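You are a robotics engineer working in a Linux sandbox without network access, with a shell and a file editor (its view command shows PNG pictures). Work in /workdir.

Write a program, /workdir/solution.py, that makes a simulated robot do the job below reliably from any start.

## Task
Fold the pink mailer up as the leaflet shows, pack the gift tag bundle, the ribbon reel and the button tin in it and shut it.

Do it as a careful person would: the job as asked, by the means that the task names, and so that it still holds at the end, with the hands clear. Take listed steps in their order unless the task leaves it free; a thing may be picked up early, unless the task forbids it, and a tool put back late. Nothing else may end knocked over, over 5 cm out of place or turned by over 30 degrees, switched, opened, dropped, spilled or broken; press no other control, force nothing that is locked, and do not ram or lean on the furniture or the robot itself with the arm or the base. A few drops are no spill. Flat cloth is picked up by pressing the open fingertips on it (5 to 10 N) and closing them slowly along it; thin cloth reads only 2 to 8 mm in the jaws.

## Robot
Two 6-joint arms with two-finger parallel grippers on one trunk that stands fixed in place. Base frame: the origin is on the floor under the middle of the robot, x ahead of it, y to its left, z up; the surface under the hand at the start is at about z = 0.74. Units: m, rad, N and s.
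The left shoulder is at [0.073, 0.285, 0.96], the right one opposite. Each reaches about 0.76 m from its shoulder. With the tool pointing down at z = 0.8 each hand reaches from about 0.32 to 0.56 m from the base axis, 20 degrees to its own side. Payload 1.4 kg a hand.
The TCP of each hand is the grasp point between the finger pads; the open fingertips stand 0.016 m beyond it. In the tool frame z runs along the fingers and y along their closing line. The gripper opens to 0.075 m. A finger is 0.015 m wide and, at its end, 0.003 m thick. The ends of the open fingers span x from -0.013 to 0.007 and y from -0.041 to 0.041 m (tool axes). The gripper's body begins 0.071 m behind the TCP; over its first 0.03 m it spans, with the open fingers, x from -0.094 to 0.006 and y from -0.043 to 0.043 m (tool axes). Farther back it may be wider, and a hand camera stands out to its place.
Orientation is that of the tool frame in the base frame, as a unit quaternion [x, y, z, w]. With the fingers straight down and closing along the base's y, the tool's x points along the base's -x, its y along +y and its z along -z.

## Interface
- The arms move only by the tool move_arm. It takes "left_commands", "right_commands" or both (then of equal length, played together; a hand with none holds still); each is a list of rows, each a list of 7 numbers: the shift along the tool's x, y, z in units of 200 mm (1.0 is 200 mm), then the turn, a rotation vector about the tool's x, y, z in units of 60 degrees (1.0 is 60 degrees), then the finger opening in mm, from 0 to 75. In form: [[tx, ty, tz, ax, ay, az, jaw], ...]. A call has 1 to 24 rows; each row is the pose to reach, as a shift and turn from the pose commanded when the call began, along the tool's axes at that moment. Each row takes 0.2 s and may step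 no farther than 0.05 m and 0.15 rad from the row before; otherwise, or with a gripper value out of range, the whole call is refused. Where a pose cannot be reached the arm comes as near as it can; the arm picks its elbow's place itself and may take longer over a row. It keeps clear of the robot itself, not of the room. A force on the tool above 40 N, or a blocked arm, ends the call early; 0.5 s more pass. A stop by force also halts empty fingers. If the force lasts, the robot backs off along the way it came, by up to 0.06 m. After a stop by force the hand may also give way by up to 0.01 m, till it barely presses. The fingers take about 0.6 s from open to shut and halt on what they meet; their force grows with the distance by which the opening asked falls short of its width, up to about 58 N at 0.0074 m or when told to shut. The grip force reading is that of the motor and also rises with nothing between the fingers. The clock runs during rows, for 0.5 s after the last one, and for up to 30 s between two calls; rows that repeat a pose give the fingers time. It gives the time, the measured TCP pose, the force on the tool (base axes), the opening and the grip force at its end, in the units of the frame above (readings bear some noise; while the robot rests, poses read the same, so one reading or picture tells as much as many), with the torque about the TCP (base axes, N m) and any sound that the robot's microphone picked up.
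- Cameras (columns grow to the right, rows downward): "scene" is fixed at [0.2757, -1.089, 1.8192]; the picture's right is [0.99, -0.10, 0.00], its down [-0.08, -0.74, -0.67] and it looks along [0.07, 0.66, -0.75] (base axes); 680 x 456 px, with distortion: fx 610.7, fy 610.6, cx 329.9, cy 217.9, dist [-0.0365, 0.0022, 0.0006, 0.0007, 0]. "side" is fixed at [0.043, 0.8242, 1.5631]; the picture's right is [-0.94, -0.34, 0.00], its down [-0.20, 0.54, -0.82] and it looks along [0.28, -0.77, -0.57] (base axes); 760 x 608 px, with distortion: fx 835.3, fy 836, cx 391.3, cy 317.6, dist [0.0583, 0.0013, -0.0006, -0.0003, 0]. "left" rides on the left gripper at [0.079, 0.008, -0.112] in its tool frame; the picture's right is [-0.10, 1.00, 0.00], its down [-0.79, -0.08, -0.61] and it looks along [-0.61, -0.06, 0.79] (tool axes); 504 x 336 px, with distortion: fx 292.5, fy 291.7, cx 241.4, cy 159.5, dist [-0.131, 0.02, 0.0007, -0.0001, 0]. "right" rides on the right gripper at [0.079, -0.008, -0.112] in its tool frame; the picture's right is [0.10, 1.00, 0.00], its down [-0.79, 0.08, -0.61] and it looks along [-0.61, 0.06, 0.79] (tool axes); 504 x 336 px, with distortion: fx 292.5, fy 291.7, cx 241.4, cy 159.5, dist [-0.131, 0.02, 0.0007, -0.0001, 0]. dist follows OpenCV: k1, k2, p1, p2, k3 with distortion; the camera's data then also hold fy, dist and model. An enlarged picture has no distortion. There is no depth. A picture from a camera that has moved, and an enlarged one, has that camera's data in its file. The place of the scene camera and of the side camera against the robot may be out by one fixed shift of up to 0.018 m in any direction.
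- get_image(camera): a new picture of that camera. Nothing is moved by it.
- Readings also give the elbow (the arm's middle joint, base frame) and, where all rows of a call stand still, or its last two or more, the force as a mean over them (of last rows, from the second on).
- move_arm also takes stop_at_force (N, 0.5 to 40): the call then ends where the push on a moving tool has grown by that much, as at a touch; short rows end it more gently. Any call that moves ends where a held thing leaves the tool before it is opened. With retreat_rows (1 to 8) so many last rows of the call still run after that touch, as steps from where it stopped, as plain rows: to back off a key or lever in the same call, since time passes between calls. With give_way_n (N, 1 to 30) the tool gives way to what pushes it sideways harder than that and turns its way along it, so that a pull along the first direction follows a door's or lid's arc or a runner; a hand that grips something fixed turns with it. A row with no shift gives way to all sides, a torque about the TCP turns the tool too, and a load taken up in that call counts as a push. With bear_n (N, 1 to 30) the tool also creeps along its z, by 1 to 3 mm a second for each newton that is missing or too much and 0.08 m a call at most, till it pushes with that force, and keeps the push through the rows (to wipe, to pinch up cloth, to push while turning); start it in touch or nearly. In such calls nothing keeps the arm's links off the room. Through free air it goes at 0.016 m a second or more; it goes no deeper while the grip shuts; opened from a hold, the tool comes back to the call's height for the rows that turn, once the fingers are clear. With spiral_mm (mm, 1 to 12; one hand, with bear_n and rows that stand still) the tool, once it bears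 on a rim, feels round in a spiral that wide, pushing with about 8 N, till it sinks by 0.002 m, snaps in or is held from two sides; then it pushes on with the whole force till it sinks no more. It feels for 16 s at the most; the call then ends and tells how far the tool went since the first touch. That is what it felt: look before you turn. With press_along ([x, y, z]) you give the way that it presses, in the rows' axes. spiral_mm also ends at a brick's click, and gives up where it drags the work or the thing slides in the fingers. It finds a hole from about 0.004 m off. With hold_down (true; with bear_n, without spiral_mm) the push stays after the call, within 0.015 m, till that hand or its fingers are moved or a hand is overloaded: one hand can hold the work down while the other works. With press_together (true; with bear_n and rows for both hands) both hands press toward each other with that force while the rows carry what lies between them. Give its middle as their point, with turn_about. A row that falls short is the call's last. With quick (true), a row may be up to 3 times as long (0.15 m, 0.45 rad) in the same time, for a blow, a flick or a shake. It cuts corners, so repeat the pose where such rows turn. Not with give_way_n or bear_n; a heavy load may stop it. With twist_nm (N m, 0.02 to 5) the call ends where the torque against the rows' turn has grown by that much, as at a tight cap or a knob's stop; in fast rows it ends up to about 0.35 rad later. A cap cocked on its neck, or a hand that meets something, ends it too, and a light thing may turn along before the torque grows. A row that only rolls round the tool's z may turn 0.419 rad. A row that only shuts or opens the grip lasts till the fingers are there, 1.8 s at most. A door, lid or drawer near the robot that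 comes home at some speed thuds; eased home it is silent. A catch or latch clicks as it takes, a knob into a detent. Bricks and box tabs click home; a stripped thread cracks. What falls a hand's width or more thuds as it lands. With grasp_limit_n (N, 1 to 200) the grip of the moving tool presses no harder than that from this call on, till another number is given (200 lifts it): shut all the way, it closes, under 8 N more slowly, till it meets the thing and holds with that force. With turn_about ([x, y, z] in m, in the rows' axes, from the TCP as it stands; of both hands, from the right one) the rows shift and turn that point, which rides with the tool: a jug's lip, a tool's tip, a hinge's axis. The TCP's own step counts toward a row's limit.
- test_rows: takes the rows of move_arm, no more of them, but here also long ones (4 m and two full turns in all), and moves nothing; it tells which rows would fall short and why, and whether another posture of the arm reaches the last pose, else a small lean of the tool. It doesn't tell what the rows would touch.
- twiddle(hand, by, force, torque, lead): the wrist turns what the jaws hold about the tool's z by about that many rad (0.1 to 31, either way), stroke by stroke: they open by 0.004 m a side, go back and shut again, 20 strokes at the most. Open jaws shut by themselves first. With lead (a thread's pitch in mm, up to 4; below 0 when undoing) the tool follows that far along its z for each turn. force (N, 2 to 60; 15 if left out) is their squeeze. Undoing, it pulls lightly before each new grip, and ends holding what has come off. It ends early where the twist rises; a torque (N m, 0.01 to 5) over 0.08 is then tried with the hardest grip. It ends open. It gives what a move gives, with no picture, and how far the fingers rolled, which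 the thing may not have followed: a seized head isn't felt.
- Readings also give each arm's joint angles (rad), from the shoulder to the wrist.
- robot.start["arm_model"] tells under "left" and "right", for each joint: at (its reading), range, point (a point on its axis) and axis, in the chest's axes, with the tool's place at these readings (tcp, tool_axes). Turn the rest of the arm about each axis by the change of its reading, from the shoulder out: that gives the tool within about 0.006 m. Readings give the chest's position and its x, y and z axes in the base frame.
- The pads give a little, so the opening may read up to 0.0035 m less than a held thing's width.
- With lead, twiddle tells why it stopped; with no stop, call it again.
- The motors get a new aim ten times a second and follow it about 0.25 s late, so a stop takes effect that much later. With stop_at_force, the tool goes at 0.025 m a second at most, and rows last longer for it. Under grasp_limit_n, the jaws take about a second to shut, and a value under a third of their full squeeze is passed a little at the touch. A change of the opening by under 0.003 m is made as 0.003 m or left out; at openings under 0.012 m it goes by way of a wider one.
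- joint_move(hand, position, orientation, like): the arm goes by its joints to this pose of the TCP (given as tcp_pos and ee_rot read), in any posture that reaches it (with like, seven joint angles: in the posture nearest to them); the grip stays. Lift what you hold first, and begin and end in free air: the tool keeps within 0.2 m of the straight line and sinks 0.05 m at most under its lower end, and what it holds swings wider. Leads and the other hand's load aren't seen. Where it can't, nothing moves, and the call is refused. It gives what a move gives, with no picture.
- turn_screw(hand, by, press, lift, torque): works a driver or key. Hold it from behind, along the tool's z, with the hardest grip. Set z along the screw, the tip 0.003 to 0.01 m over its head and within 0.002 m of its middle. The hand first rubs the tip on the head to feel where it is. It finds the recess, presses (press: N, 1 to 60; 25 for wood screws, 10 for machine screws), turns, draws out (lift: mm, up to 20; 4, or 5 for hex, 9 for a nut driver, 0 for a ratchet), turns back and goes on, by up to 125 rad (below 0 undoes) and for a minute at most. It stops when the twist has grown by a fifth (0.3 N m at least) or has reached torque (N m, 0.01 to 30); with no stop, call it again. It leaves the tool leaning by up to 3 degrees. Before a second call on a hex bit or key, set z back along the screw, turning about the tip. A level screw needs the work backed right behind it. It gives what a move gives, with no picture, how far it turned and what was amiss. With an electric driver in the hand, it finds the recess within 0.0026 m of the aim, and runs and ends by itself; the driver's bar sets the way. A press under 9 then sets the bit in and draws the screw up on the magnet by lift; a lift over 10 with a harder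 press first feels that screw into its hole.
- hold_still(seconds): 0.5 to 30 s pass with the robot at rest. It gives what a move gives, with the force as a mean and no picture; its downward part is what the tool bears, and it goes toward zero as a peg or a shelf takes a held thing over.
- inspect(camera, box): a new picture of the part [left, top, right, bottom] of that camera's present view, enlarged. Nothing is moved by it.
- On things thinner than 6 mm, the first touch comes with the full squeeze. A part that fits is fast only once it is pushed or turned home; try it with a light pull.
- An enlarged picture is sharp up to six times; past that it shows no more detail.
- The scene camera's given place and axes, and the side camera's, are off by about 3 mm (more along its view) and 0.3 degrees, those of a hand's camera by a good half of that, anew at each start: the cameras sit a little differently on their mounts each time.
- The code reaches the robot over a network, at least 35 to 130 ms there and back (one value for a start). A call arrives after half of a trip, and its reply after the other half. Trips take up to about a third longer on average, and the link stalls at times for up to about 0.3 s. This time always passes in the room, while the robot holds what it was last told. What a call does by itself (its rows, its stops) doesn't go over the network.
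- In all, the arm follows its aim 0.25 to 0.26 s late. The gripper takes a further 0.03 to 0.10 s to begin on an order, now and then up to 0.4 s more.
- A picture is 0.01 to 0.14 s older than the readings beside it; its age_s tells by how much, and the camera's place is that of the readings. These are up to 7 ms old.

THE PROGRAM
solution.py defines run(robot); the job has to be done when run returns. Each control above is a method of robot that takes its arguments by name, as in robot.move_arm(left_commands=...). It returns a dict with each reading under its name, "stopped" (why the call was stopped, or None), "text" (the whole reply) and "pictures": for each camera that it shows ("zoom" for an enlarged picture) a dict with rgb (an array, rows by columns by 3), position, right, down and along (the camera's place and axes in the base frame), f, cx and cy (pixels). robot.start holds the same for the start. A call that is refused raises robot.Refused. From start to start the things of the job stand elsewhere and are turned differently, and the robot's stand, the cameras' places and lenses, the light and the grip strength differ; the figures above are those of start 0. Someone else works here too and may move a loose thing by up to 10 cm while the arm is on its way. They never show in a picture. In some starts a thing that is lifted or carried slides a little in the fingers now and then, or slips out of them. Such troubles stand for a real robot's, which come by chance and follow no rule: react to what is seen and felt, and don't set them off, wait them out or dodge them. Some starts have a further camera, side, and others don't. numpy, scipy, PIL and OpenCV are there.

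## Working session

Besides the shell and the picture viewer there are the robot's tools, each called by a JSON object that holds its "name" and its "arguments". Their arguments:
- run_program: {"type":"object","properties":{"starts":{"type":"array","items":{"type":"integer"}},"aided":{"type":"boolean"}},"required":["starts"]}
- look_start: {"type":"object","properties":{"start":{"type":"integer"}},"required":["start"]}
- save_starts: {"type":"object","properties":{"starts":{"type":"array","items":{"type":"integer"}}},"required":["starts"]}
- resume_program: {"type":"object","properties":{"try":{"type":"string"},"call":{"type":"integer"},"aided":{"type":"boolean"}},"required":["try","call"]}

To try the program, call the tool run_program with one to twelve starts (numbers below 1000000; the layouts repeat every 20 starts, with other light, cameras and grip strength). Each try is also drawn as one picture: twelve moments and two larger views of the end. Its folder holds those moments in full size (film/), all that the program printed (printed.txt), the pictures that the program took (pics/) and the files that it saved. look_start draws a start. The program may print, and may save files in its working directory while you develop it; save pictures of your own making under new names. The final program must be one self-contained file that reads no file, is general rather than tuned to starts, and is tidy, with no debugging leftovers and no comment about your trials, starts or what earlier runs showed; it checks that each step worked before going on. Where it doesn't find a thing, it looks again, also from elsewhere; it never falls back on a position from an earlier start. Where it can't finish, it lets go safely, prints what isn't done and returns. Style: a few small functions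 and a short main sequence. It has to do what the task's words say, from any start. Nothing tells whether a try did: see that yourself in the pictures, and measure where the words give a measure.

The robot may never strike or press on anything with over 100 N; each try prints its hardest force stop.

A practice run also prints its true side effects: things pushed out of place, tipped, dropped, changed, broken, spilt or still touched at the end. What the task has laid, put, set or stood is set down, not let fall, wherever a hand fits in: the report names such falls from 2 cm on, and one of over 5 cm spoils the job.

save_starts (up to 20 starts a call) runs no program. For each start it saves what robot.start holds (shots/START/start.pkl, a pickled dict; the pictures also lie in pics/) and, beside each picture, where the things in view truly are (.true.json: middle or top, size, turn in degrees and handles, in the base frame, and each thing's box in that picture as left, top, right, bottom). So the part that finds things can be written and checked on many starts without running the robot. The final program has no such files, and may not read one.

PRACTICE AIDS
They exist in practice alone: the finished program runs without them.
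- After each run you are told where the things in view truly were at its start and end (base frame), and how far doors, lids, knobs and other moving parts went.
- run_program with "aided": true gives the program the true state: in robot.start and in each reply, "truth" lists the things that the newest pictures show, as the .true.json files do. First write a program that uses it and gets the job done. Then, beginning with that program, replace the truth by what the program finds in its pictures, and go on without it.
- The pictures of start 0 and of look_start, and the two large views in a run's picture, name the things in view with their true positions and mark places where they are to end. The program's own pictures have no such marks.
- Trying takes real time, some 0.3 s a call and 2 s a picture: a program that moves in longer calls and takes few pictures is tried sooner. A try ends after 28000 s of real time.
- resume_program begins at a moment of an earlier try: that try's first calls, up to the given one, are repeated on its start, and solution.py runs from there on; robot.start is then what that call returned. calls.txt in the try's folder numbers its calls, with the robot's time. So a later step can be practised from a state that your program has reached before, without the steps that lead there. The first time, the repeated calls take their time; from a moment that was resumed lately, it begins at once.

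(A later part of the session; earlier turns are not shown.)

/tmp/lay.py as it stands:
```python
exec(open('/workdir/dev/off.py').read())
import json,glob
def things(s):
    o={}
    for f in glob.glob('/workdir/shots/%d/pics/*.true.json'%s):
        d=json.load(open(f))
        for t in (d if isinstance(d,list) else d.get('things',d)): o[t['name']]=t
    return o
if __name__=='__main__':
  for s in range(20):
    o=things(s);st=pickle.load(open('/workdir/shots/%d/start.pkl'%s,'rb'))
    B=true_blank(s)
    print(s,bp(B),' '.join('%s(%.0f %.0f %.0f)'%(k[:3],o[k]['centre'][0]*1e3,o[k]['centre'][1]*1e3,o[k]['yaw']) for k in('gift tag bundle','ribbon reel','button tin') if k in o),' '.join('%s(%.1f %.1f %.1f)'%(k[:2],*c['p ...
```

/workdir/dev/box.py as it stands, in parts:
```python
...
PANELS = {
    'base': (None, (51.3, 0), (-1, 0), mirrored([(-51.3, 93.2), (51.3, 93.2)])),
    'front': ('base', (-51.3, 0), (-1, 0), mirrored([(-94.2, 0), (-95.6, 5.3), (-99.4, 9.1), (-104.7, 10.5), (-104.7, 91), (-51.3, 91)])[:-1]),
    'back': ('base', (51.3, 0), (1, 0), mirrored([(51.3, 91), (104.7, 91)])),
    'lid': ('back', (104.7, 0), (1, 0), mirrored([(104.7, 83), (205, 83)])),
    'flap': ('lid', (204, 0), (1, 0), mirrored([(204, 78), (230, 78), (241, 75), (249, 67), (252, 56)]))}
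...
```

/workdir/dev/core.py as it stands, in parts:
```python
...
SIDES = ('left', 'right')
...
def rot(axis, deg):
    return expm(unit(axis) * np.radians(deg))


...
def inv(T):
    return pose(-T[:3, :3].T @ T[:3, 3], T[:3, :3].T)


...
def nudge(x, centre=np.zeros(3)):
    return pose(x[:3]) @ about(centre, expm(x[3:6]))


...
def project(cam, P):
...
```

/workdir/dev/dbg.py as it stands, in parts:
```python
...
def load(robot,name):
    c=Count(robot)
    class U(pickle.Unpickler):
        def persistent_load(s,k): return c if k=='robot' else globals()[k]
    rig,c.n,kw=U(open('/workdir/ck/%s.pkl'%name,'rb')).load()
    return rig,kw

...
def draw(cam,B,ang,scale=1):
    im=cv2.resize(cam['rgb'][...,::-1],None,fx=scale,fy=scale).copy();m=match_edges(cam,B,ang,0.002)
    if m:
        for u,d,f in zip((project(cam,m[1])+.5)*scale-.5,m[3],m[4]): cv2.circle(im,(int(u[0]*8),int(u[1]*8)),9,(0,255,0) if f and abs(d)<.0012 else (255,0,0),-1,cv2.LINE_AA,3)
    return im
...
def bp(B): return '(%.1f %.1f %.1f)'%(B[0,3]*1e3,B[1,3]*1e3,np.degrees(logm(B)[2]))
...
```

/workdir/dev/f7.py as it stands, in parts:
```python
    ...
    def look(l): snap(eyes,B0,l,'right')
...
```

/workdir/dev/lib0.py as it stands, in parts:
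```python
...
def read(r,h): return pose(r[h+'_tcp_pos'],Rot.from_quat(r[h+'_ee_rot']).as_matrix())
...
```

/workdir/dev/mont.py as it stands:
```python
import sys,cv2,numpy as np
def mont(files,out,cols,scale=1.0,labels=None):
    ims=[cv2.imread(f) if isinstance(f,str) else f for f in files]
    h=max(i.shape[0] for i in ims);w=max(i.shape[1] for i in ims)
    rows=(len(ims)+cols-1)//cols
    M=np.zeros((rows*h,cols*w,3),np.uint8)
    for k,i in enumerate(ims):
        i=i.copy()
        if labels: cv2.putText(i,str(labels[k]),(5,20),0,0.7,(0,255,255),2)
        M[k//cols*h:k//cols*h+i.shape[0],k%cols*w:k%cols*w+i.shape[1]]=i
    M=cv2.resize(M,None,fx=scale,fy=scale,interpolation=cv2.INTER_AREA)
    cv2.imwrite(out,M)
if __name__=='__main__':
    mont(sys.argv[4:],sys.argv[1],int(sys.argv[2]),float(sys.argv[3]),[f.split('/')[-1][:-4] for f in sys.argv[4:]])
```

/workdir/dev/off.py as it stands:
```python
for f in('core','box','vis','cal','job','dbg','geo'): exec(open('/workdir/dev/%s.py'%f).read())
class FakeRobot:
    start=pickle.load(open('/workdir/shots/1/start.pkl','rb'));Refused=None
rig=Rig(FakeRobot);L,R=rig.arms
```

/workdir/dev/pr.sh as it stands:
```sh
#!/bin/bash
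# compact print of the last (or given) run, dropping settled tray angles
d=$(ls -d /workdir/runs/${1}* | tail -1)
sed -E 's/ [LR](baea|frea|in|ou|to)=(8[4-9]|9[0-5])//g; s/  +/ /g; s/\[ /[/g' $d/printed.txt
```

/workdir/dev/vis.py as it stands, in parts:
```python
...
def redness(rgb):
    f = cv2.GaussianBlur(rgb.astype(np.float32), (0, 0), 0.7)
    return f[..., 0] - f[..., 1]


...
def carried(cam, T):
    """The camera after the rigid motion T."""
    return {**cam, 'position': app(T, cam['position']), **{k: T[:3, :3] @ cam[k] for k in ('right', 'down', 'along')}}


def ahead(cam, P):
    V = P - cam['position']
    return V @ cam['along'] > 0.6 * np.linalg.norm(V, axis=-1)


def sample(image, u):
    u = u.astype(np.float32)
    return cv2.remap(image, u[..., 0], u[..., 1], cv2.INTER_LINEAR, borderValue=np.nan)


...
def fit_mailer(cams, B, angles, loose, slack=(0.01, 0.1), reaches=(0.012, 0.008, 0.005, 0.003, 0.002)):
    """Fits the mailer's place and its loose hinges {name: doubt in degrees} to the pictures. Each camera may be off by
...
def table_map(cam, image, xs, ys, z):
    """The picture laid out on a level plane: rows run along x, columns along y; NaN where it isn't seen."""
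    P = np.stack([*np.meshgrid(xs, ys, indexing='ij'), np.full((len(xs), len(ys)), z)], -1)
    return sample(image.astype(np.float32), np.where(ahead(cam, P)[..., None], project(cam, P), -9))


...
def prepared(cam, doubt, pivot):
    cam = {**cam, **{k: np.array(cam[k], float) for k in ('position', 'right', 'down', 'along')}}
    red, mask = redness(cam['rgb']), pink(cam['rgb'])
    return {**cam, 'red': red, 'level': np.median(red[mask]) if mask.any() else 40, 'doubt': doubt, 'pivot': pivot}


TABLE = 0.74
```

View /tmp/m.png

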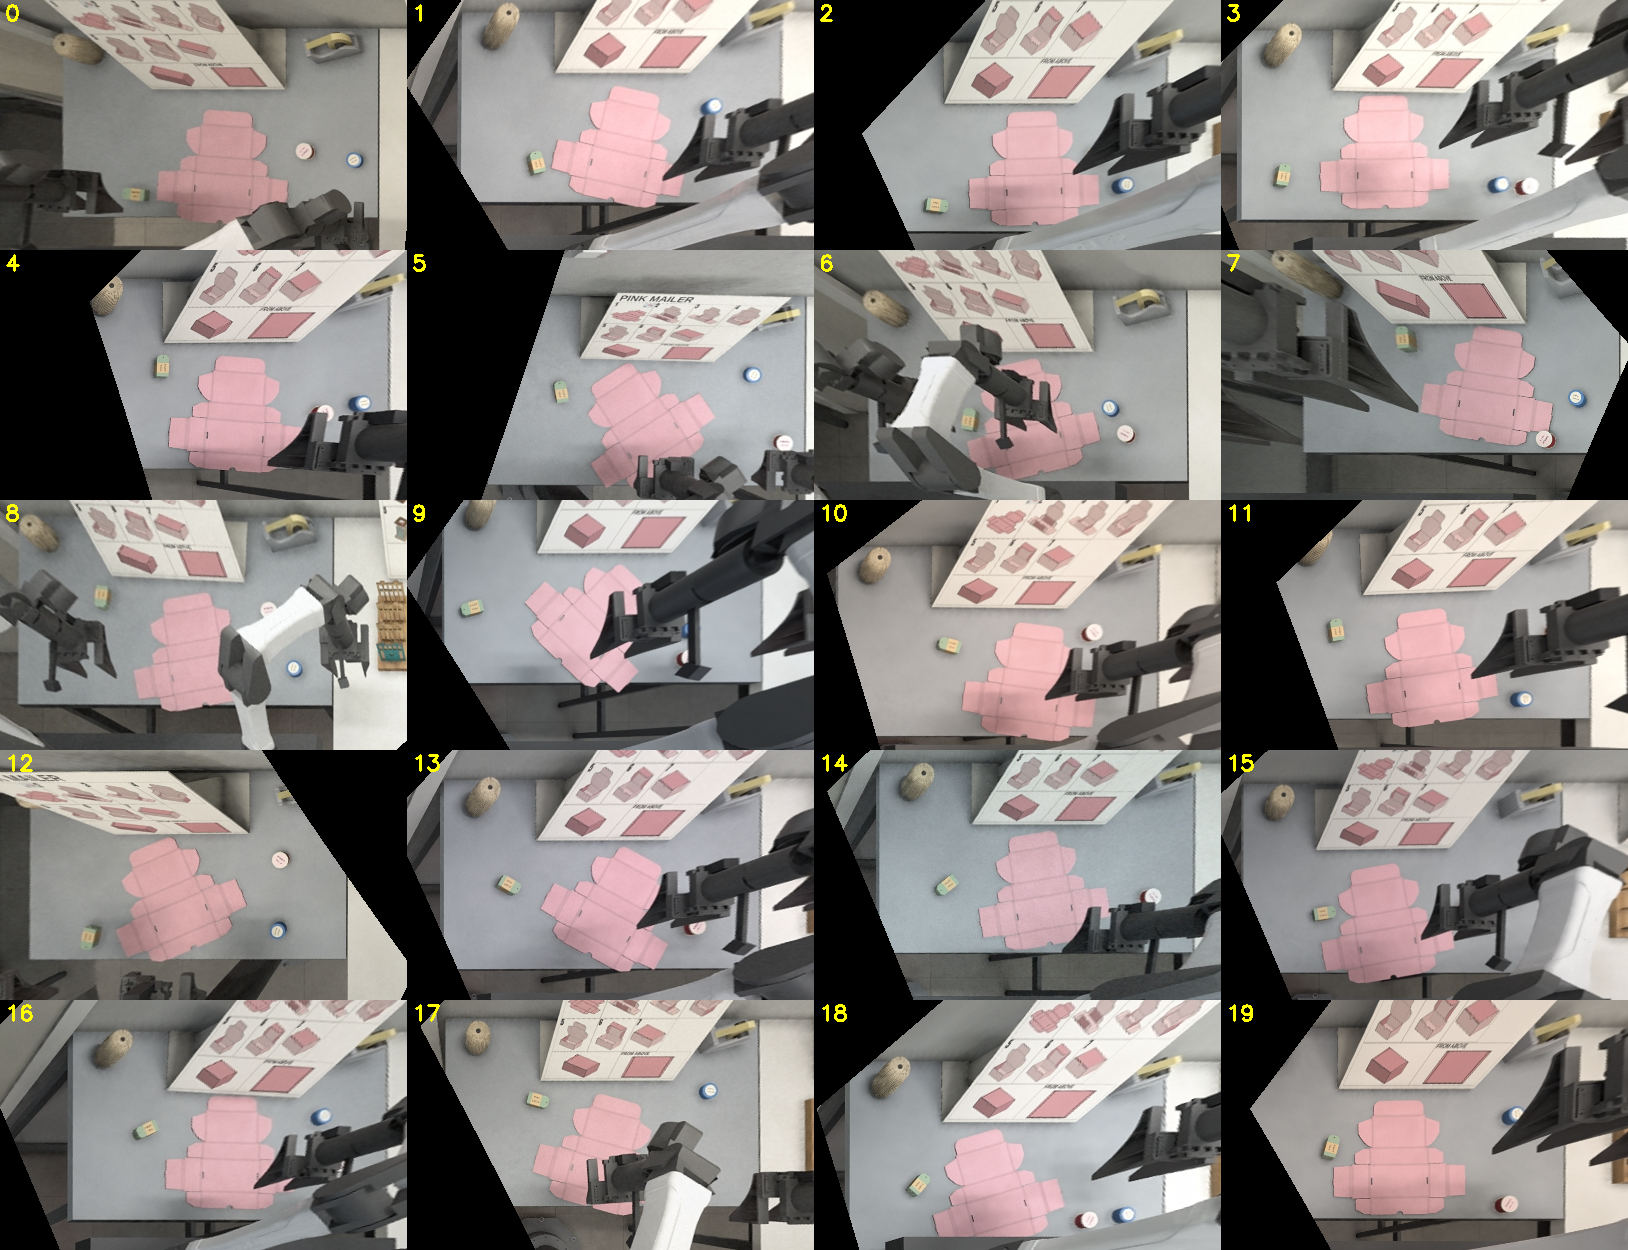

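```bash
cd /workdir; for r in 038 039; do sed -n '/^def run/,$p' runs/${r}_start13/solution.py; done; ls runs/0[3-6]*/look*.pkl | tr '\n' ' '; dev/pr.sh 037 | head -20; dev/pr.sh 039
```

```text
def run(robot):
    job=take(robot,'a1');rig=job.rig;L,R=rig.arms
    job.hold(L,(85,40),(90,0,30))
    b=np.linspace(0,62,10)
    job.push_front(R,25,[(36,x) for x in b],np.interp(b,(0,15,62),(1,2,3)))
    job.let_go(L)
    job.hold(L,(30,35),(60,10,35))
    a=np.linspace(36,88,8)
    job.push_front(R,25,[(x,0) for x in a],np.interp(a,(36,88),(3,5)))
    job.let_go(L)
    rig.move({L:job.park(L)},free=True)
    job.look([R])
    keep(job,'a2')
    job.fold_front(R,pose([.39,.01,TABLE],rot(Z,-22)),pose([.41,.03,TABLE],rot(Z,-6)))
    rig.move({R:job.at(R,(40,170,90),60,-10,40)},free=True)
    job.look([R]);snap(job.eyes,job.B,'rest','scene')
    keep(job,'a3')
def run(robot):
    job=take(robot,'a1');rig=job.rig;L,R=rig.arms
    job.raise_base(R,L)
    rig.move({L:job.at(L,(0,190,130),70,0,30)},free=True)
    job.look([R,L])
    keep(job,'a2')
    job.fold_front(R,pose([.385,.01,TABLE],rot(Z,-22)))
    job.slide(R,pose([.41,-.01,TABLE],rot(Z,2)))
    job.look([L])
    keep(job,'a3')
    job.fold_back(L,R)
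    job.look([L,R]);snap(job.eyes,job.B,'rest','scene')
    keep(job,'a4')
runs/031_start1/look042.pkl runs/031_start1/look054.pkl runs/031_start1/look066.pkl runs/031_start1/look080.pkl runs/031_start1/look083.pkl runs/031_start1/look095.pkl runs/033_start13/look033.pkl runs/034_start13/look033.pkl runs/035_start13/look033.pkl runs/035_start13/look044.pkl runs/035_start13/look055.pkl runs/035_start13/look067.pkl runs/035_start13/look079.pkl runs/037_start13/look033.pkl runs/037_start13/look044.pkl runs/037_start13/look056.pkl runs/037_start13/look067.pkl runs/037_start13/look072.pkl runs/037_start13/look080.pkl runs/038_start13/look072.pkl runs/038_start13/look084.pkl runs/038_start13/look093.pkl runs/038_start13/look105.pkl runs/039_start13/look079.pkl runs/039_start13/look089.pkl runs/039_start13/look104.pkl runs/040_start13/look115.pkl runs/040_start13/look130.pkl runs/041_start13/look128.pkl runs/041_start13/look134.pkl runs/041_start13/look142.pkl runs/041_start13/look155.pkl runs/044_start13/look182.pkl runs/047_start13/look089.pkl runs/047_start13/look104.pkl runs/048_start13/look106.pkl runs/049_start13/look117.pkl runs/049_start13/look135.pkl runs/049_start13/look144.pkl runs/049_start13/look157.pkl runs/053_start13/look201.pkl runs/053_start13/look208.pkl runs/053_start13/look232.pkl runs/054_start13/look201.pkl runs/054_start13/look208.pkl runs/054_start13/look237.pkl runs/055_start13/look252.pkl runs/055_start13/look259.pkl runs/055_start13/look270.pkl runs/057_start13/look260.pkl runs/057_start13/look267.pkl runs/057_start13/look285.pkl [look] box (398.0 8.0 -10.0) tilt 0 z 2 
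 fit-true (0.3 0.6 0.3) moved (0.3 0.6 0.2) tipfix [[-0.5, -0.9, -2.0]] [80 182]
 flip w 58.3 -> 38.9 0.0
[look] box (395.0 9.0 -11.0) tilt 0 z 2 fr=12
 fit-true (0.4 0.6 0.4) moved (-3.1 0.5 -0.9) tipfix [[-0.2, -0.5, -0.3]] [158 224]
 flip w 63.6 -> 51.5 9.9
[look] box (397.0 16.0 -11.0) tilt 0 z 2 Rin=14 Rto=1 fr=12
 fit-true (0.8 -1.4 0.3) moved (1.1 5.2 -0.1) tipfix [[-0.3, 0.6, 0.8]] [142 200]
 flip w 62.9 -> 54.6 10.8
[look] box (397.0 10.0 -10.0) tilt 0 z 2 Lin=14 Lto=1 Rin=14 Rto=1 fr=12
 fit-true (0.2 -0.4 0.2) moved (0.5 -4.9 0.9) tipfix [[-0.2, 0.4, -0.5]] [105 182]
CHECKPOINT a1 call 67
 hold l tip [83.4 60.4 3. ] err [-1.6 0.4 -2. ] F [-8. 2. 12.7] w0.0
[look] box (397.0 10.0 -10.0) tilt 0 z 2 Lin=14 Lto=1 fr=12
 fit-true (-0.1 0.1 0.1) moved (-0.3 0.5 -0.1) tipfix [[-0.1, -0.4, -1.6]] [116 194]
 rocked r tip [-20.7 -50.5 127.4] err [-24.7 -10.5 -3.3] F [-10.7 -8. 2.4] w0.0
[rocked] box (418.0 1.0 -7.0) tilt 49 z 41 Lin=14 Lto=1 ba=48 fr=28
[look] box (404.0 3.0 -7.0) tilt 21 z 20 Lin=14 Lto=1 ba=20 fr=14
 fit-true (0.6 -0.8 -0.3) moved (8.8 -6.5 2.5) tipfix [[-0.5, 0.4, 0.3]] [23 164]
[rest] box (404.0 3.0 -7.0) tilt 21 z 20 Lin=14 Lto=1 ba=20 fr=14
 hold l tip [90.3 40.4 2.2] err [0.3 0.4 -2.8] F [-4.9 1.1 17.1] w0.0
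 pushed r tip [42.7 -23.4 149.2] err [13.7 1.6 7.2] F [-7.8 -5. -1.4] w0.0
[look] box (397.3 7.7 -9.0) tilt 38 z 34 Lin=14 Lto=1 Rin=14 Rto=1 fr=15
 fit-true (1.3 -0.3 -0.1) moved (1.7 -2.1 0.7) tipfix [[-1.8, 1.6, -0.9], [2.2, -2.2, -0.8]] [500 614]
CHECKPOINT a2 call 79
 around r tip [-43.9 -39.3 86.9] err [-1.7 2.7 1. ] F [-0.2 0.7 3.5] w38.9
 shut r tip [-32.1 -37.4 94.9] err [2.6 4.6 6.1] F [-3.9 -2.4 1.1] w2.4
 bent r tip [-28.2 -39.7 16.8] err [1.7 2.3 3. ] F [-4.5 -0.3 7.8] w2.4
 turn err [0.9 -0. -0.2] [-0.22, -0.15, 0.07]
[bent] box (381.0 9.0 -22.0) tilt 2 z 3 Lfrea=-26 Lin=14 Lto=1 Rfrea=-26 Rin=14 Rou=1 Rto=1 ba=25 fr=148
[look] box (407.0 -10.0 2.0) tilt 1 z 2 Lfrea=-10 Lin=14 Lto=1 Rfrea=-10 Rin=14 Rto=1 ba=31 fr=87
 fit-true (-0.0 1.7 0.1) moved (1.1 2.1 0.1) tipfix [[0.7, -0.8, 0.4]] [256 346]
CHECKPOINT a3 call 89
 around l tip [76.1 108.7 16.2] err [1.2 -3.3 -1.7] F [-14.5 0.8 2.9] w27.9
 shut l tip [69.6 108.6 25.9] err [-2.1 -1.8 2.6] F [14.3 -0.9 -3.3] w2.2
[shut] box (402.0 -9.0 3.0) tilt 1 z 2 Lbaea=22 Lin=14 Lliwi=14 Lto=1 Rfrea=-10 Rto=1 ba=32 fr=88 li=3
 bent l tip [22.9 107.9 25.1] err [-5.4 -3.9 6.3] F [-0.1 3.2 14. ] w3.5
 turn err [-2.1 0.5 -1.4] [-0.28, 0.97, -0.39]
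[bent] box (396.9 -9.0 -2.0) tilt 3 z 4 Lbaea=-7 Lfrea=-10 Lin=14 Lliwi=2 Lou=1 Lto=1 Rin=14 ba=140 fr=85 li=2
[look] box (412.0 -12.0 6.0) tilt 0 z 1 Lbaea=2 Lfrea=-10 Lin=14 Lliwi=2 Lou=1 Lto=1 Rfrea=-10 Rin=14 ba=79 li=1
 fit-true (0.7 -0.9 0.3) moved (5.7 -4.8 4.2) tipfix [[-0.5, -2.7, 0.3], [1.5, 3.7, 1.1]] [460 586]
[rest] box (412.0 -12.0 6.0) tilt 0 z 1 Lbaea=2 Lfrea=-10 Lin=14 Lliwi=2 Lou=1 Lto=1 Rfrea=-10 Rin=14 ba=79 li=1
CHECKPOINT a4 call 105
```

```bash
cd /workdir; cat > /tmp/v1.py <<'E'
exec(open('/workdir/dev/off.py').read())
import glob,sys
rng=np.random.default_rng(0)
fs=[f for r in ('039','048','049','054','057') for f in sorted(glob.glob('/workdir/runs/%s*/look*.pkl'%r))]
ims=[]
for f in fs:
    d=pickle.load(open(f,'rb'));cams=[{**c,'red':redness(c['rgb'])} for c in d['cams']]
    ang=d['angles'];out=[]
    t=time.time()
    for k in range(4):
        loose={h:8 for h in PANELS if 'top' not in h and not('outer' in h) and (h!='base' or ang['base']>10) and not (h.startswith('inner') and ang[h]>70)}
        g={h:a+(rng.normal()*5 if h in loose else 0) for h,a in ang.items()}
        B=nudge(np.r_[rng.normal(size=2)*.006,0,0,0,rng.normal()*.05],d['B'][:3,3])@d['B']
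        B,a,sh,info,share=fit_mailer(cams,B,g,loose,(.01,.08),(0.02,0.014,0.01,0.007,0.005,0.003,0.002,0.002))
        out.append(bp(inv(d['B'])@B)+' '.join('%s%+.0f'%(h,a[h]-ang[h]) for h in loose if abs(a[h]-ang[h])>3 and share.get(h,(0,0))[0]>5))
    print(f[14:17],f[-7:-4],len(cams),np.sum([(0,1),*share.values()],0),'%.2fs'%((time.time()-t)/4),' | '.join(out))
    ims+=[draw(carried(c,s),B,a) for c,s in zip(cams,sh)]
from mont import mont
mont(ims[:12],'/tmp/m.png',3,1.0,['']*12)
E
cd dev; python3 -c "exec(open('/tmp/v1.py').read())"
```

```text
Traceback (most recent call last):
  File "<string>", line 1, in <module>
    exec(open('/tmp/v1.py').read())
    ~~~~^^^^^^^^^^^^^^^^^^^^^^^^^^^
  File "<string>", line 15, in <module>
  File "<string>", line 15, in <genexpr>
KeyError: 'lid'
```

View /tmp/m.png

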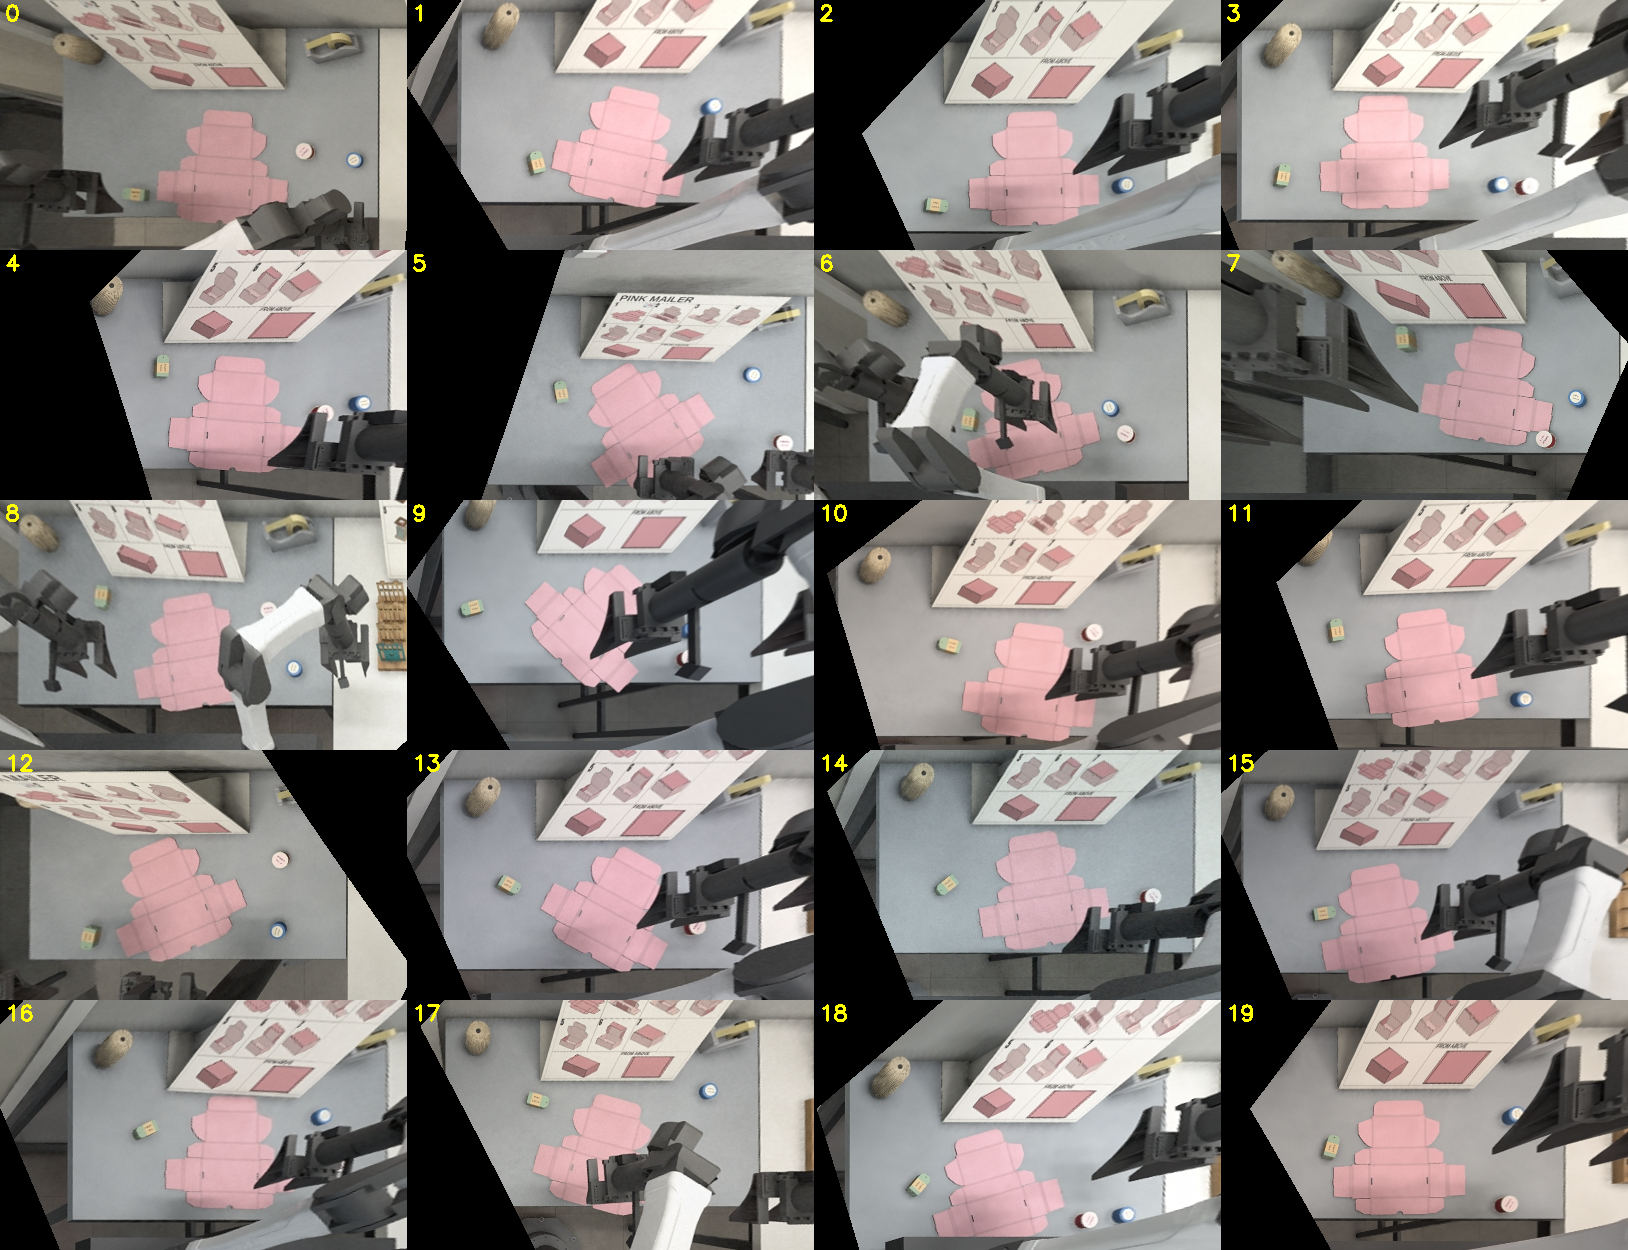

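```bash
cd /workdir/dev; sed -i "s/ang=d\['angles'\];out/ang={**{h:0 for h in PANELS},**d['angles']};out/" /tmp/v1.py; python3 -c "exec(open('/tmp/v1.py').read())"
```

```text
039 079 2 [513 616] 0.21s (-1.2 0.9 0.2)front earR-4 innerR-5 | (-0.9 0.9 0.3)innerR-5 | (-1.3 1.9 0.2)innerR-3 | (-1.8 1.7 0.2)innerR-5
039 089 1 [257 343] 0.11s (-1.8 1.0 0.0)flap+7 innerR+8 | (0.3 -1.4 0.2)innerR+7 | (-2.6 -0.5 -0.1)innerR+4 | (-0.3 1.7 0.2)flap+4 innerR+6
039 104 2 [478 618] 0.20s (-1.5 1.2 -0.3) | (-1.6 -0.0 -0.3) | (-1.4 -0.4 -0.3) | (-2.0 0.7 -0.3)back earR-11
048 106 2 [497 692] 0.21s (-1.4 0.7 -0.2)front+4 | (0.1 0.4 -0.1)front+4 | (-0.3 1.0 -0.1)front+4 back earL+14 wingL-11 | (-0.6 1.2 -0.1)front+4 wingL-4 back earR-21
049 117 1 [ 16 171] 0.10s (0.2 1.9 -0.2)wingL+5 | (1.5 1.2 0.1)wingL+4 | (-0.1 1.2 -0.0)wingL+4 | (5.9 1.0 -9.0)
049 135 2 [531 784] 0.22s (-0.5 -0.4 0.1)front-4 back-7 front earL+3 back earL+5 | (-0.8 -0.0 0.1)front-4 back-7 back earL+5 | (0.0 -0.3 0.1)front-4 back-8 front earL+7 | (0.2 0.1 0.1)front-4 back-8 back earL+6
049 144 1 [119 162] 0.10s (2.4 -0.3 -0.3) | (1.6 -1.1 -0.4)back earR-4 wingR+4 | (0.6 -0.7 -0.4) | (2.5 -0.7 -0.5)wingR-3
049 157 1 [ 81 194] 0.10s (-1.5 -0.6 -0.0)front earR+5 wingR+3 | (0.4 -1.2 -0.2)wingR+3 | (-0.4 -1.8 -0.2)wingR+4 | (-0.1 -1.9 0.1)front earR-4 back earR-21 wingR+4
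054 201 2 [570 858] 0.23s (1.1 -0.4 0.1)back+7 front earL+10 back earR-11 | (1.3 -0.1 0.1)front-6 back+6 front earL-6 | (1.4 -0.7 -0.1)front+3 back+6 front earL+15 back earL+5 back earR-13 | (1.7 -0.3 -0.1)front+4 back+7 flap+4
054 208 1 [311 441] 0.12s (0.5 -0.1 0.1)front earL+9 | (1.4 1.0 0.2)flap-6 front earL+9 | (0.1 0.4 0.0)front+4 | (-0.3 0.1 0.0)front+4 front earL-10
054 237 1 [234 436] 0.13s (1.2 -0.5 0.0)front earL-9 back earL-9 | (1.1 0.9 0.2)front earL-9 back earL-9 | (1.7 1.4 0.2)front earL-9 innerL-4 | (1.9 0.2 0.1)front+3 front earL-5 back earL-8
057 260 2 [420 742] 0.22s (1.9 -2.0 -0.3)front+3 back earL-10 back earR-9 | (1.4 -1.3 -0.3)front+3 front earL-5 back earL-10 back earR-10 | (1.2 -1.2 -0.3)front+3 back earL-9 front earR-10 | (0.5 -1.8 -0.1)front earL-10 back earL-10 back earR-10
057 267 1 [229 387] 0.12s (0.6 -1.7 -0.0)front+3 flap-5 | (1.1 0.4 -0.1)front+3 back earR-7 | (-1.2 0.7 0.2)front+3 front earR-10 back earR-9 | (-1.5 1.1 0.3)
057 285 1 [119 216] 0.11s (4.3 -1.5 -0.0)lid-5 | (8.6 -1.8 -0.2)lid-3 | (2.3 -1.8 0.5)front-6 | (0.4 -1.0 0.3)
```

View /tmp/m.png

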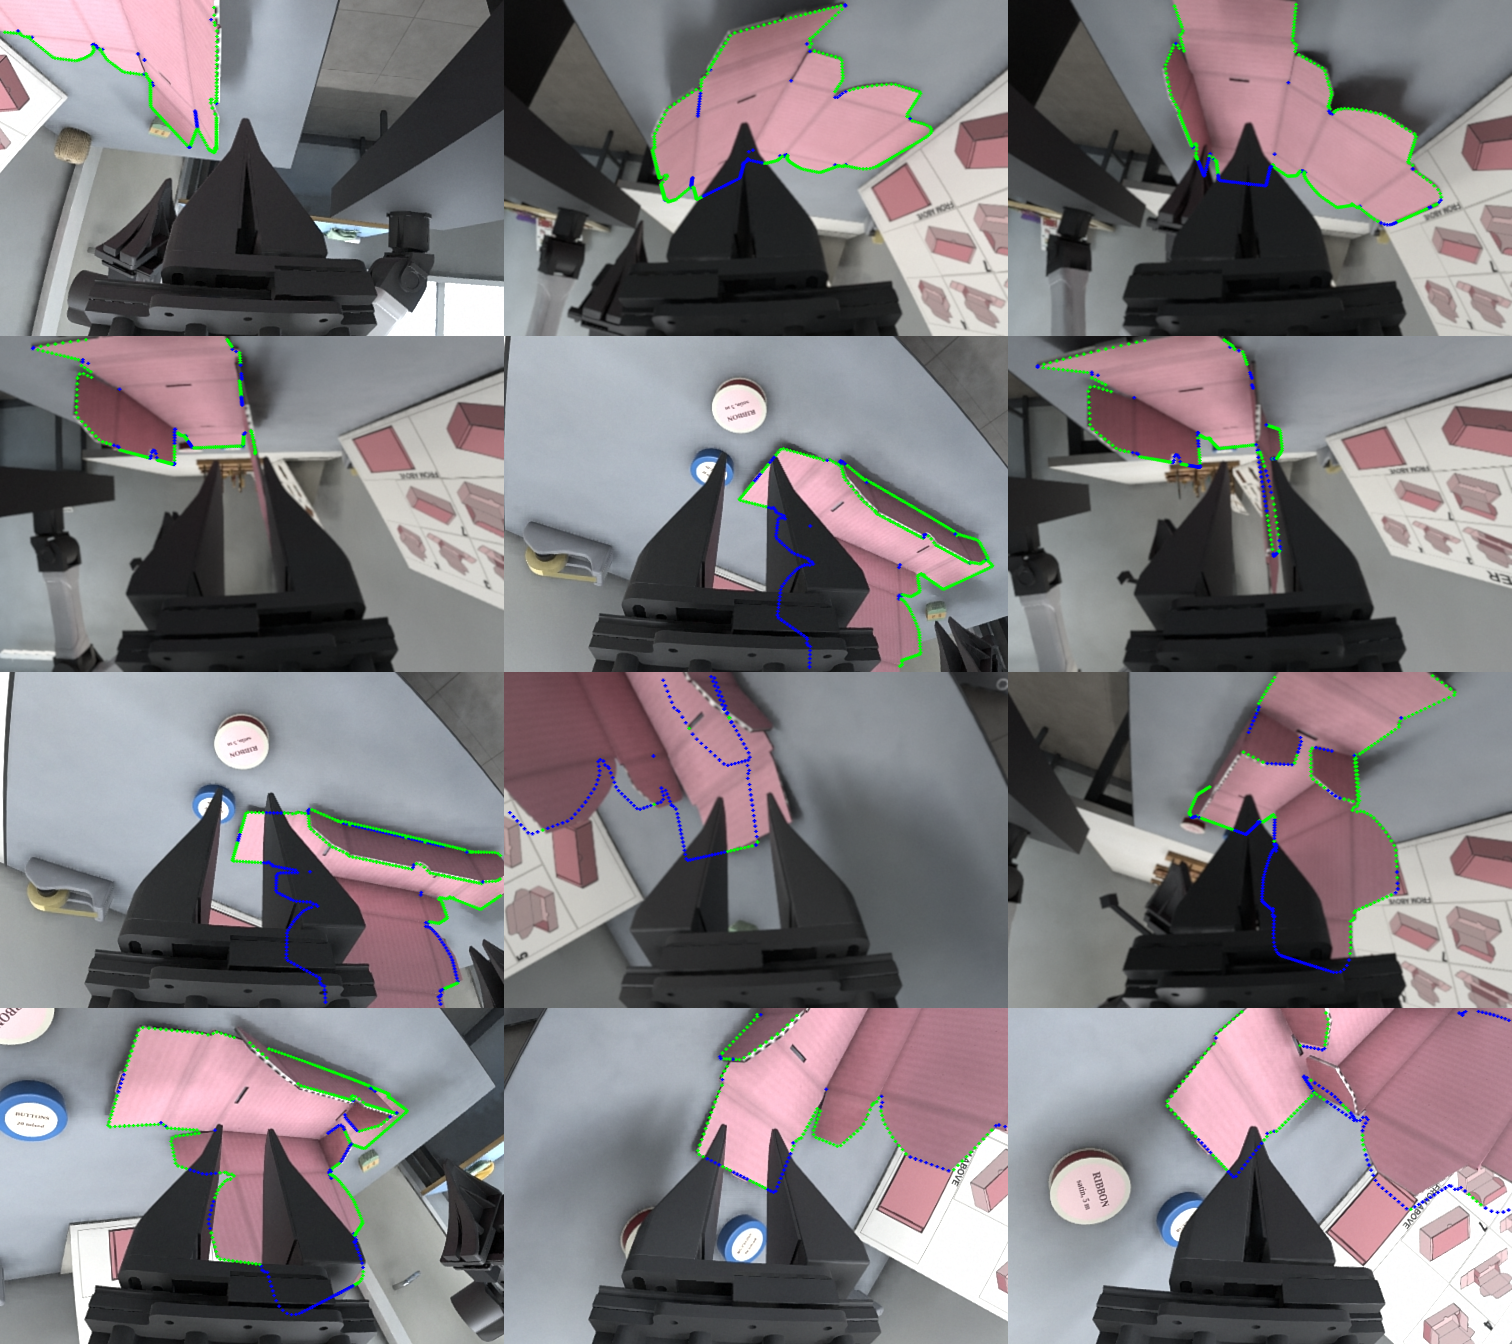

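{"name": "save_starts", "arguments": {"starts": [20,21,22,23,24,25,26,27,28,29,30,31,32,33,34,35,36,37,38,39]}}

```text
shots/20: start.pkl, pics/000_scene.true.json, pics/000_right.true.json, pics/000_left.true.json, pics/000_side.true.json
shots/21: start.pkl, pics/000_scene.true.json, pics/000_right.true.json, pics/000_left.true.json, pics/000_side.true.json
shots/22: start.pkl, pics/000_scene.true.json, pics/000_right.true.json, pics/000_left.true.json, pics/000_side.true.json
shots/23: start.pkl, pics/000_scene.true.json, pics/000_right.true.json, pics/000_left.true.json, pics/000_side.true.json
shots/24: start.pkl, pics/000_scene.true.json, pics/000_right.true.json, pics/000_left.true.json, pics/000_side.true.json
shots/25: start.pkl, pics/000_scene.true.json, pics/000_right.true.json, pics/000_left.true.json, pics/000_side.true.json
shots/26: start.pkl, pics/000_scene.true.json, pics/000_right.true.json, pics/000_left.true.json, pics/000_side.true.json
shots/27: start.pkl, pics/000_scene.true.json, pics/000_right.true.json, pics/000_left.true.json, pics/000_side.true.json
shots/28: start.pkl, pics/000_scene.true.json, pics/000_right.true.json, pics/000_left.true.json, pics/000_side.true.json
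shots/29: start.pkl, pics/000_scene.true.json, pics/000_right.true.json, pics/000_left.true.json, pics/000_side.true.json
shots/30: start.pkl, pics/000_scene.true.json, pics/000_right.true.json, pics/000_left.true.json, pics/000_side.true.json
shots/31: start.pkl, pics/000_scene.true.json, pics/000_right.true.json, pics/000_left.true.json, pics/000_side.true.json
shots/32: start.pkl, pics/000_scene.true.json, pics/000_right.true.json, pics/000_left.true.json, pics/000_side.true.json
shots/33: start.pkl, pics/000_scene.true.json, pics/000_right.true.json, pics/000_left.true.json, pics/000_side.true.json
shots/34: start.pkl, pics/000_scene.true.json, pics/000_right.true.json, pics/000_left.true.json, pics/000_side.true.json
shots/35: start.pkl, pics/000_scene.true.json, pics/000_right.true.json, pics/000_left.true.json, pics/000_side.true.json
shots/36: start.pkl, pics/000_scene.true.json, pics/000_right.true.json, pics/000_left.true.json, pics/000_side.true.json
shots/37: start.pkl, pics/000_scene.true.json, pics/000_right.true.json, pics/000_left.true.json, pics/000_side.true.json
shots/38: start.pkl, pics/000_scene.true.json, pics/000_right.true.json, pics/000_left.true.json, pics/000_side.true.json
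shots/39: start.pkl, pics/000_scene.true.json, pics/000_right.true.json, pics/000_left.true.json, pics/000_side.true.json
```

```bash
cd /workdir
cat > /tmp/it.py <<'E'
exec(open('/tmp/lay.py').read().split("if __name__")[0])
rows=[]
for n in('gift tag bundle','ribbon reel','button tin'):
  ims=[]
  for s in range(40):
    o=things(s);st=pickle.load(open('/workdir/shots/%d/start.pkl'%s,'rb'))
    if n not in o: continue
    p=o[n]['centre']
    for k,c in st['pictures'].items():
        c=prepared(c,None,None);u=project(c,p)
        if not ahead(c,np.array(p)) or (u<15).any() or (u>np.array(c['red'].shape[::-1])-15).any(): continue
        xs=p[0]-np.arange(-.05,.05,.0014);ys=p[1]-np.arange(-.05,.05,.0014)
        im=np.dstack([np.nan_to_num(table_map(c,c['rgb'][...,k],xs,ys,TABLE+.016)) for k in(2,1,0)]).astype(np.uint8)
        if im[25:47,25:47].mean()>70: ims.append(im)
  ims=ims[::max(1,len(ims)//44)][:44];ims+=[0*ims[0]]*(44-len(ims))
  rows+=[np.hstack(ims[:22]),np.hstack(ims[22:])]
cv2.imwrite('/tmp/m.png',np.vstack(rows))
E
python3 /tmp/it.py
```

```text
(no output)
```

View /tmp/m.png

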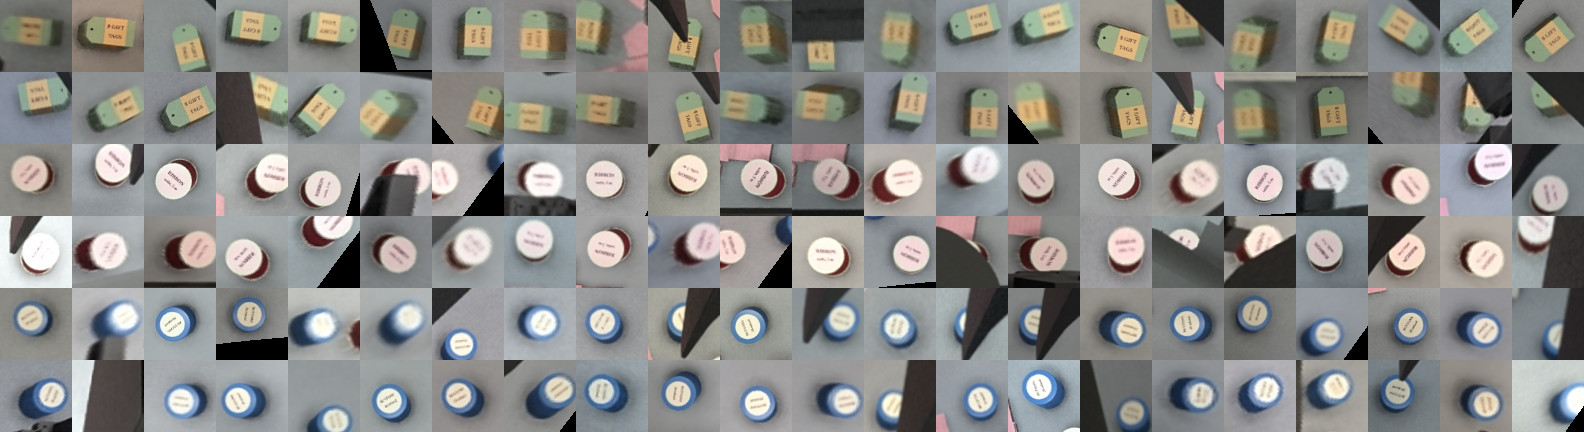

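```bash
cd /workdir; python3 /tmp/lay.py >/dev/null; sed -i 's/for s in range(20):/for s in range(int(__import__("sys").argv[1]),int(__import__("sys").argv[2])):/' /tmp/lay.py; python3 /tmp/lay.py 20 26; cp /tmp/lay.py dev/lay.py
```

```text
20 (334.0 -105.0 -4.0) gif(321 162 -96) rib(456 -371 135) but(429 -527 -59) sc(0.1 -0.9 1.4) si(-0.1 -1.4 1.9) []
21 (405.0 -36.0 -13.0) gif(417 226 -166) rib(456 -340 -132) but(591 -317 127) sc(0.7 0.4 1.6) si(-0.5 1.2 2.3) ['cage door', 'cage side']
22 (323.0 -71.0 2.0) gif(275 243 82) rib(437 -261 76) but(340 -343 172) sc(0.0 -1.0 1.5) si(0.7 -0.7 1.3) []
23 (390.0 101.0 1.0) gif(385 432 170) rib(351 -343 -16) but(357 -256 14) sc(0.2 0.8 1.4) si(-0.4 1.2 1.8) []
24 (348.0 -109.0 -4.0) gif(567 125 178) rib(420 -372 -167) but(452 -489 101) sc(0.2 -0.7 1.6) si(0.7 0.9 2.0) []
25 (342.0 -164.0 33.0) gif(496 129 -170) rib(337 -568 -93) but(550 -471 -31) sc(0.1 -0.9 1.3) si(0.6 0.8 1.5) []
```

```bash
cd /workdir; cat > /tmp/it2.py <<'E'
exec(open('/tmp/lay.py').read().split("if __name__")[0])
ims=[]
for n in('gift tag bundle','ribbon reel','button tin'):
  c_=[]
  for s in range(40):
    o=things(s);st=pickle.load(open('/workdir/shots/%d/start.pkl'%s,'rb'))
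    if n not in o: continue
    p=np.array(o[n]['centre'])+[0,0,.008]
    for k,c in st['pictures'].items():
        c=prepared(c,None,None);u=project(c,p)
        if k not in SIDES or not ahead(c,np.array(p)) or (u<45).any() or (u>np.array(c['red'].shape[::-1])-45).any(): continue
        g=np.arange(-.05,.05,.0005);P=p+np.stack([*np.meshgrid(g,g),0*np.add.outer(g,g)],-1)@rot(Z,o[n]['yaw']).T
        im=np.nan_to_num(sample(c['rgb'][...,::-1].astype(np.float32),project(c,P))).astype(np.uint8)
        if (im.max(2)<70).mean()<.1: c_.append((np.linalg.norm(p-c['position']),im))
  c_.sort(key=lambda x:x[0]);l=[x[1] for x in c_[:5]];l+=[0*l[0]]*(5-len(l));ims.append(np.hstack(l))
  for i in l[:3]: print(n,i[5:15,5:15].mean((0,1))[::-1].round(),[i[100+a-3:100+a+3,100+b-3:100+b+3].mean((0,1))[::-1].round().tolist() for a,b in((26,0),(0,40),(0,-42))])
cv2.imwrite('/tmp/m.png',np.vstack(ims))
E
python3 /tmp/it2.py
```

```text
gift tag bundle [155. 167. 171.] [[138.0, 148.0, 148.0], [194.0, 169.0, 132.0], [160.0, 192.0, 164.0]]
gift tag bundle [127. 131. 130.] [[118.0, 120.0, 114.0], [139.0, 114.0, 80.0], [136.0, 156.0, 128.0]]
gift tag bundle [142. 141. 140.] [[145.0, 163.0, 131.0], [179.0, 145.0, 103.0], [123.0, 126.0, 119.0]]
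ribbon reel [0. 0. 0.] [[243.0, 224.0, 222.0], [238.0, 221.0, 218.0], [232.0, 229.0, 218.0]]
ribbon reel [0. 0. 0.] [[222.0, 228.0, 220.0], [236.0, 231.0, 234.0], [101.0, 93.0, 89.0]]
ribbon reel [130. 139. 140.] [[243.0, 224.0, 220.0], [244.0, 232.0, 224.0], [202.0, 200.0, 187.0]]
button tin [129. 130. 129.] [[65.0, 94.0, 132.0], [90.0, 115.0, 145.0], [45.0, 61.0, 82.0]]
button tin [120. 121. 117.] [[190.0, 180.0, 153.0], [196.0, 187.0, 161.0], [104.0, 104.0, 101.0]]
button tin [119. 129. 134.] [[83.0, 109.0, 142.0], [147.0, 146.0, 130.0], [102.0, 111.0, 115.0]]
```

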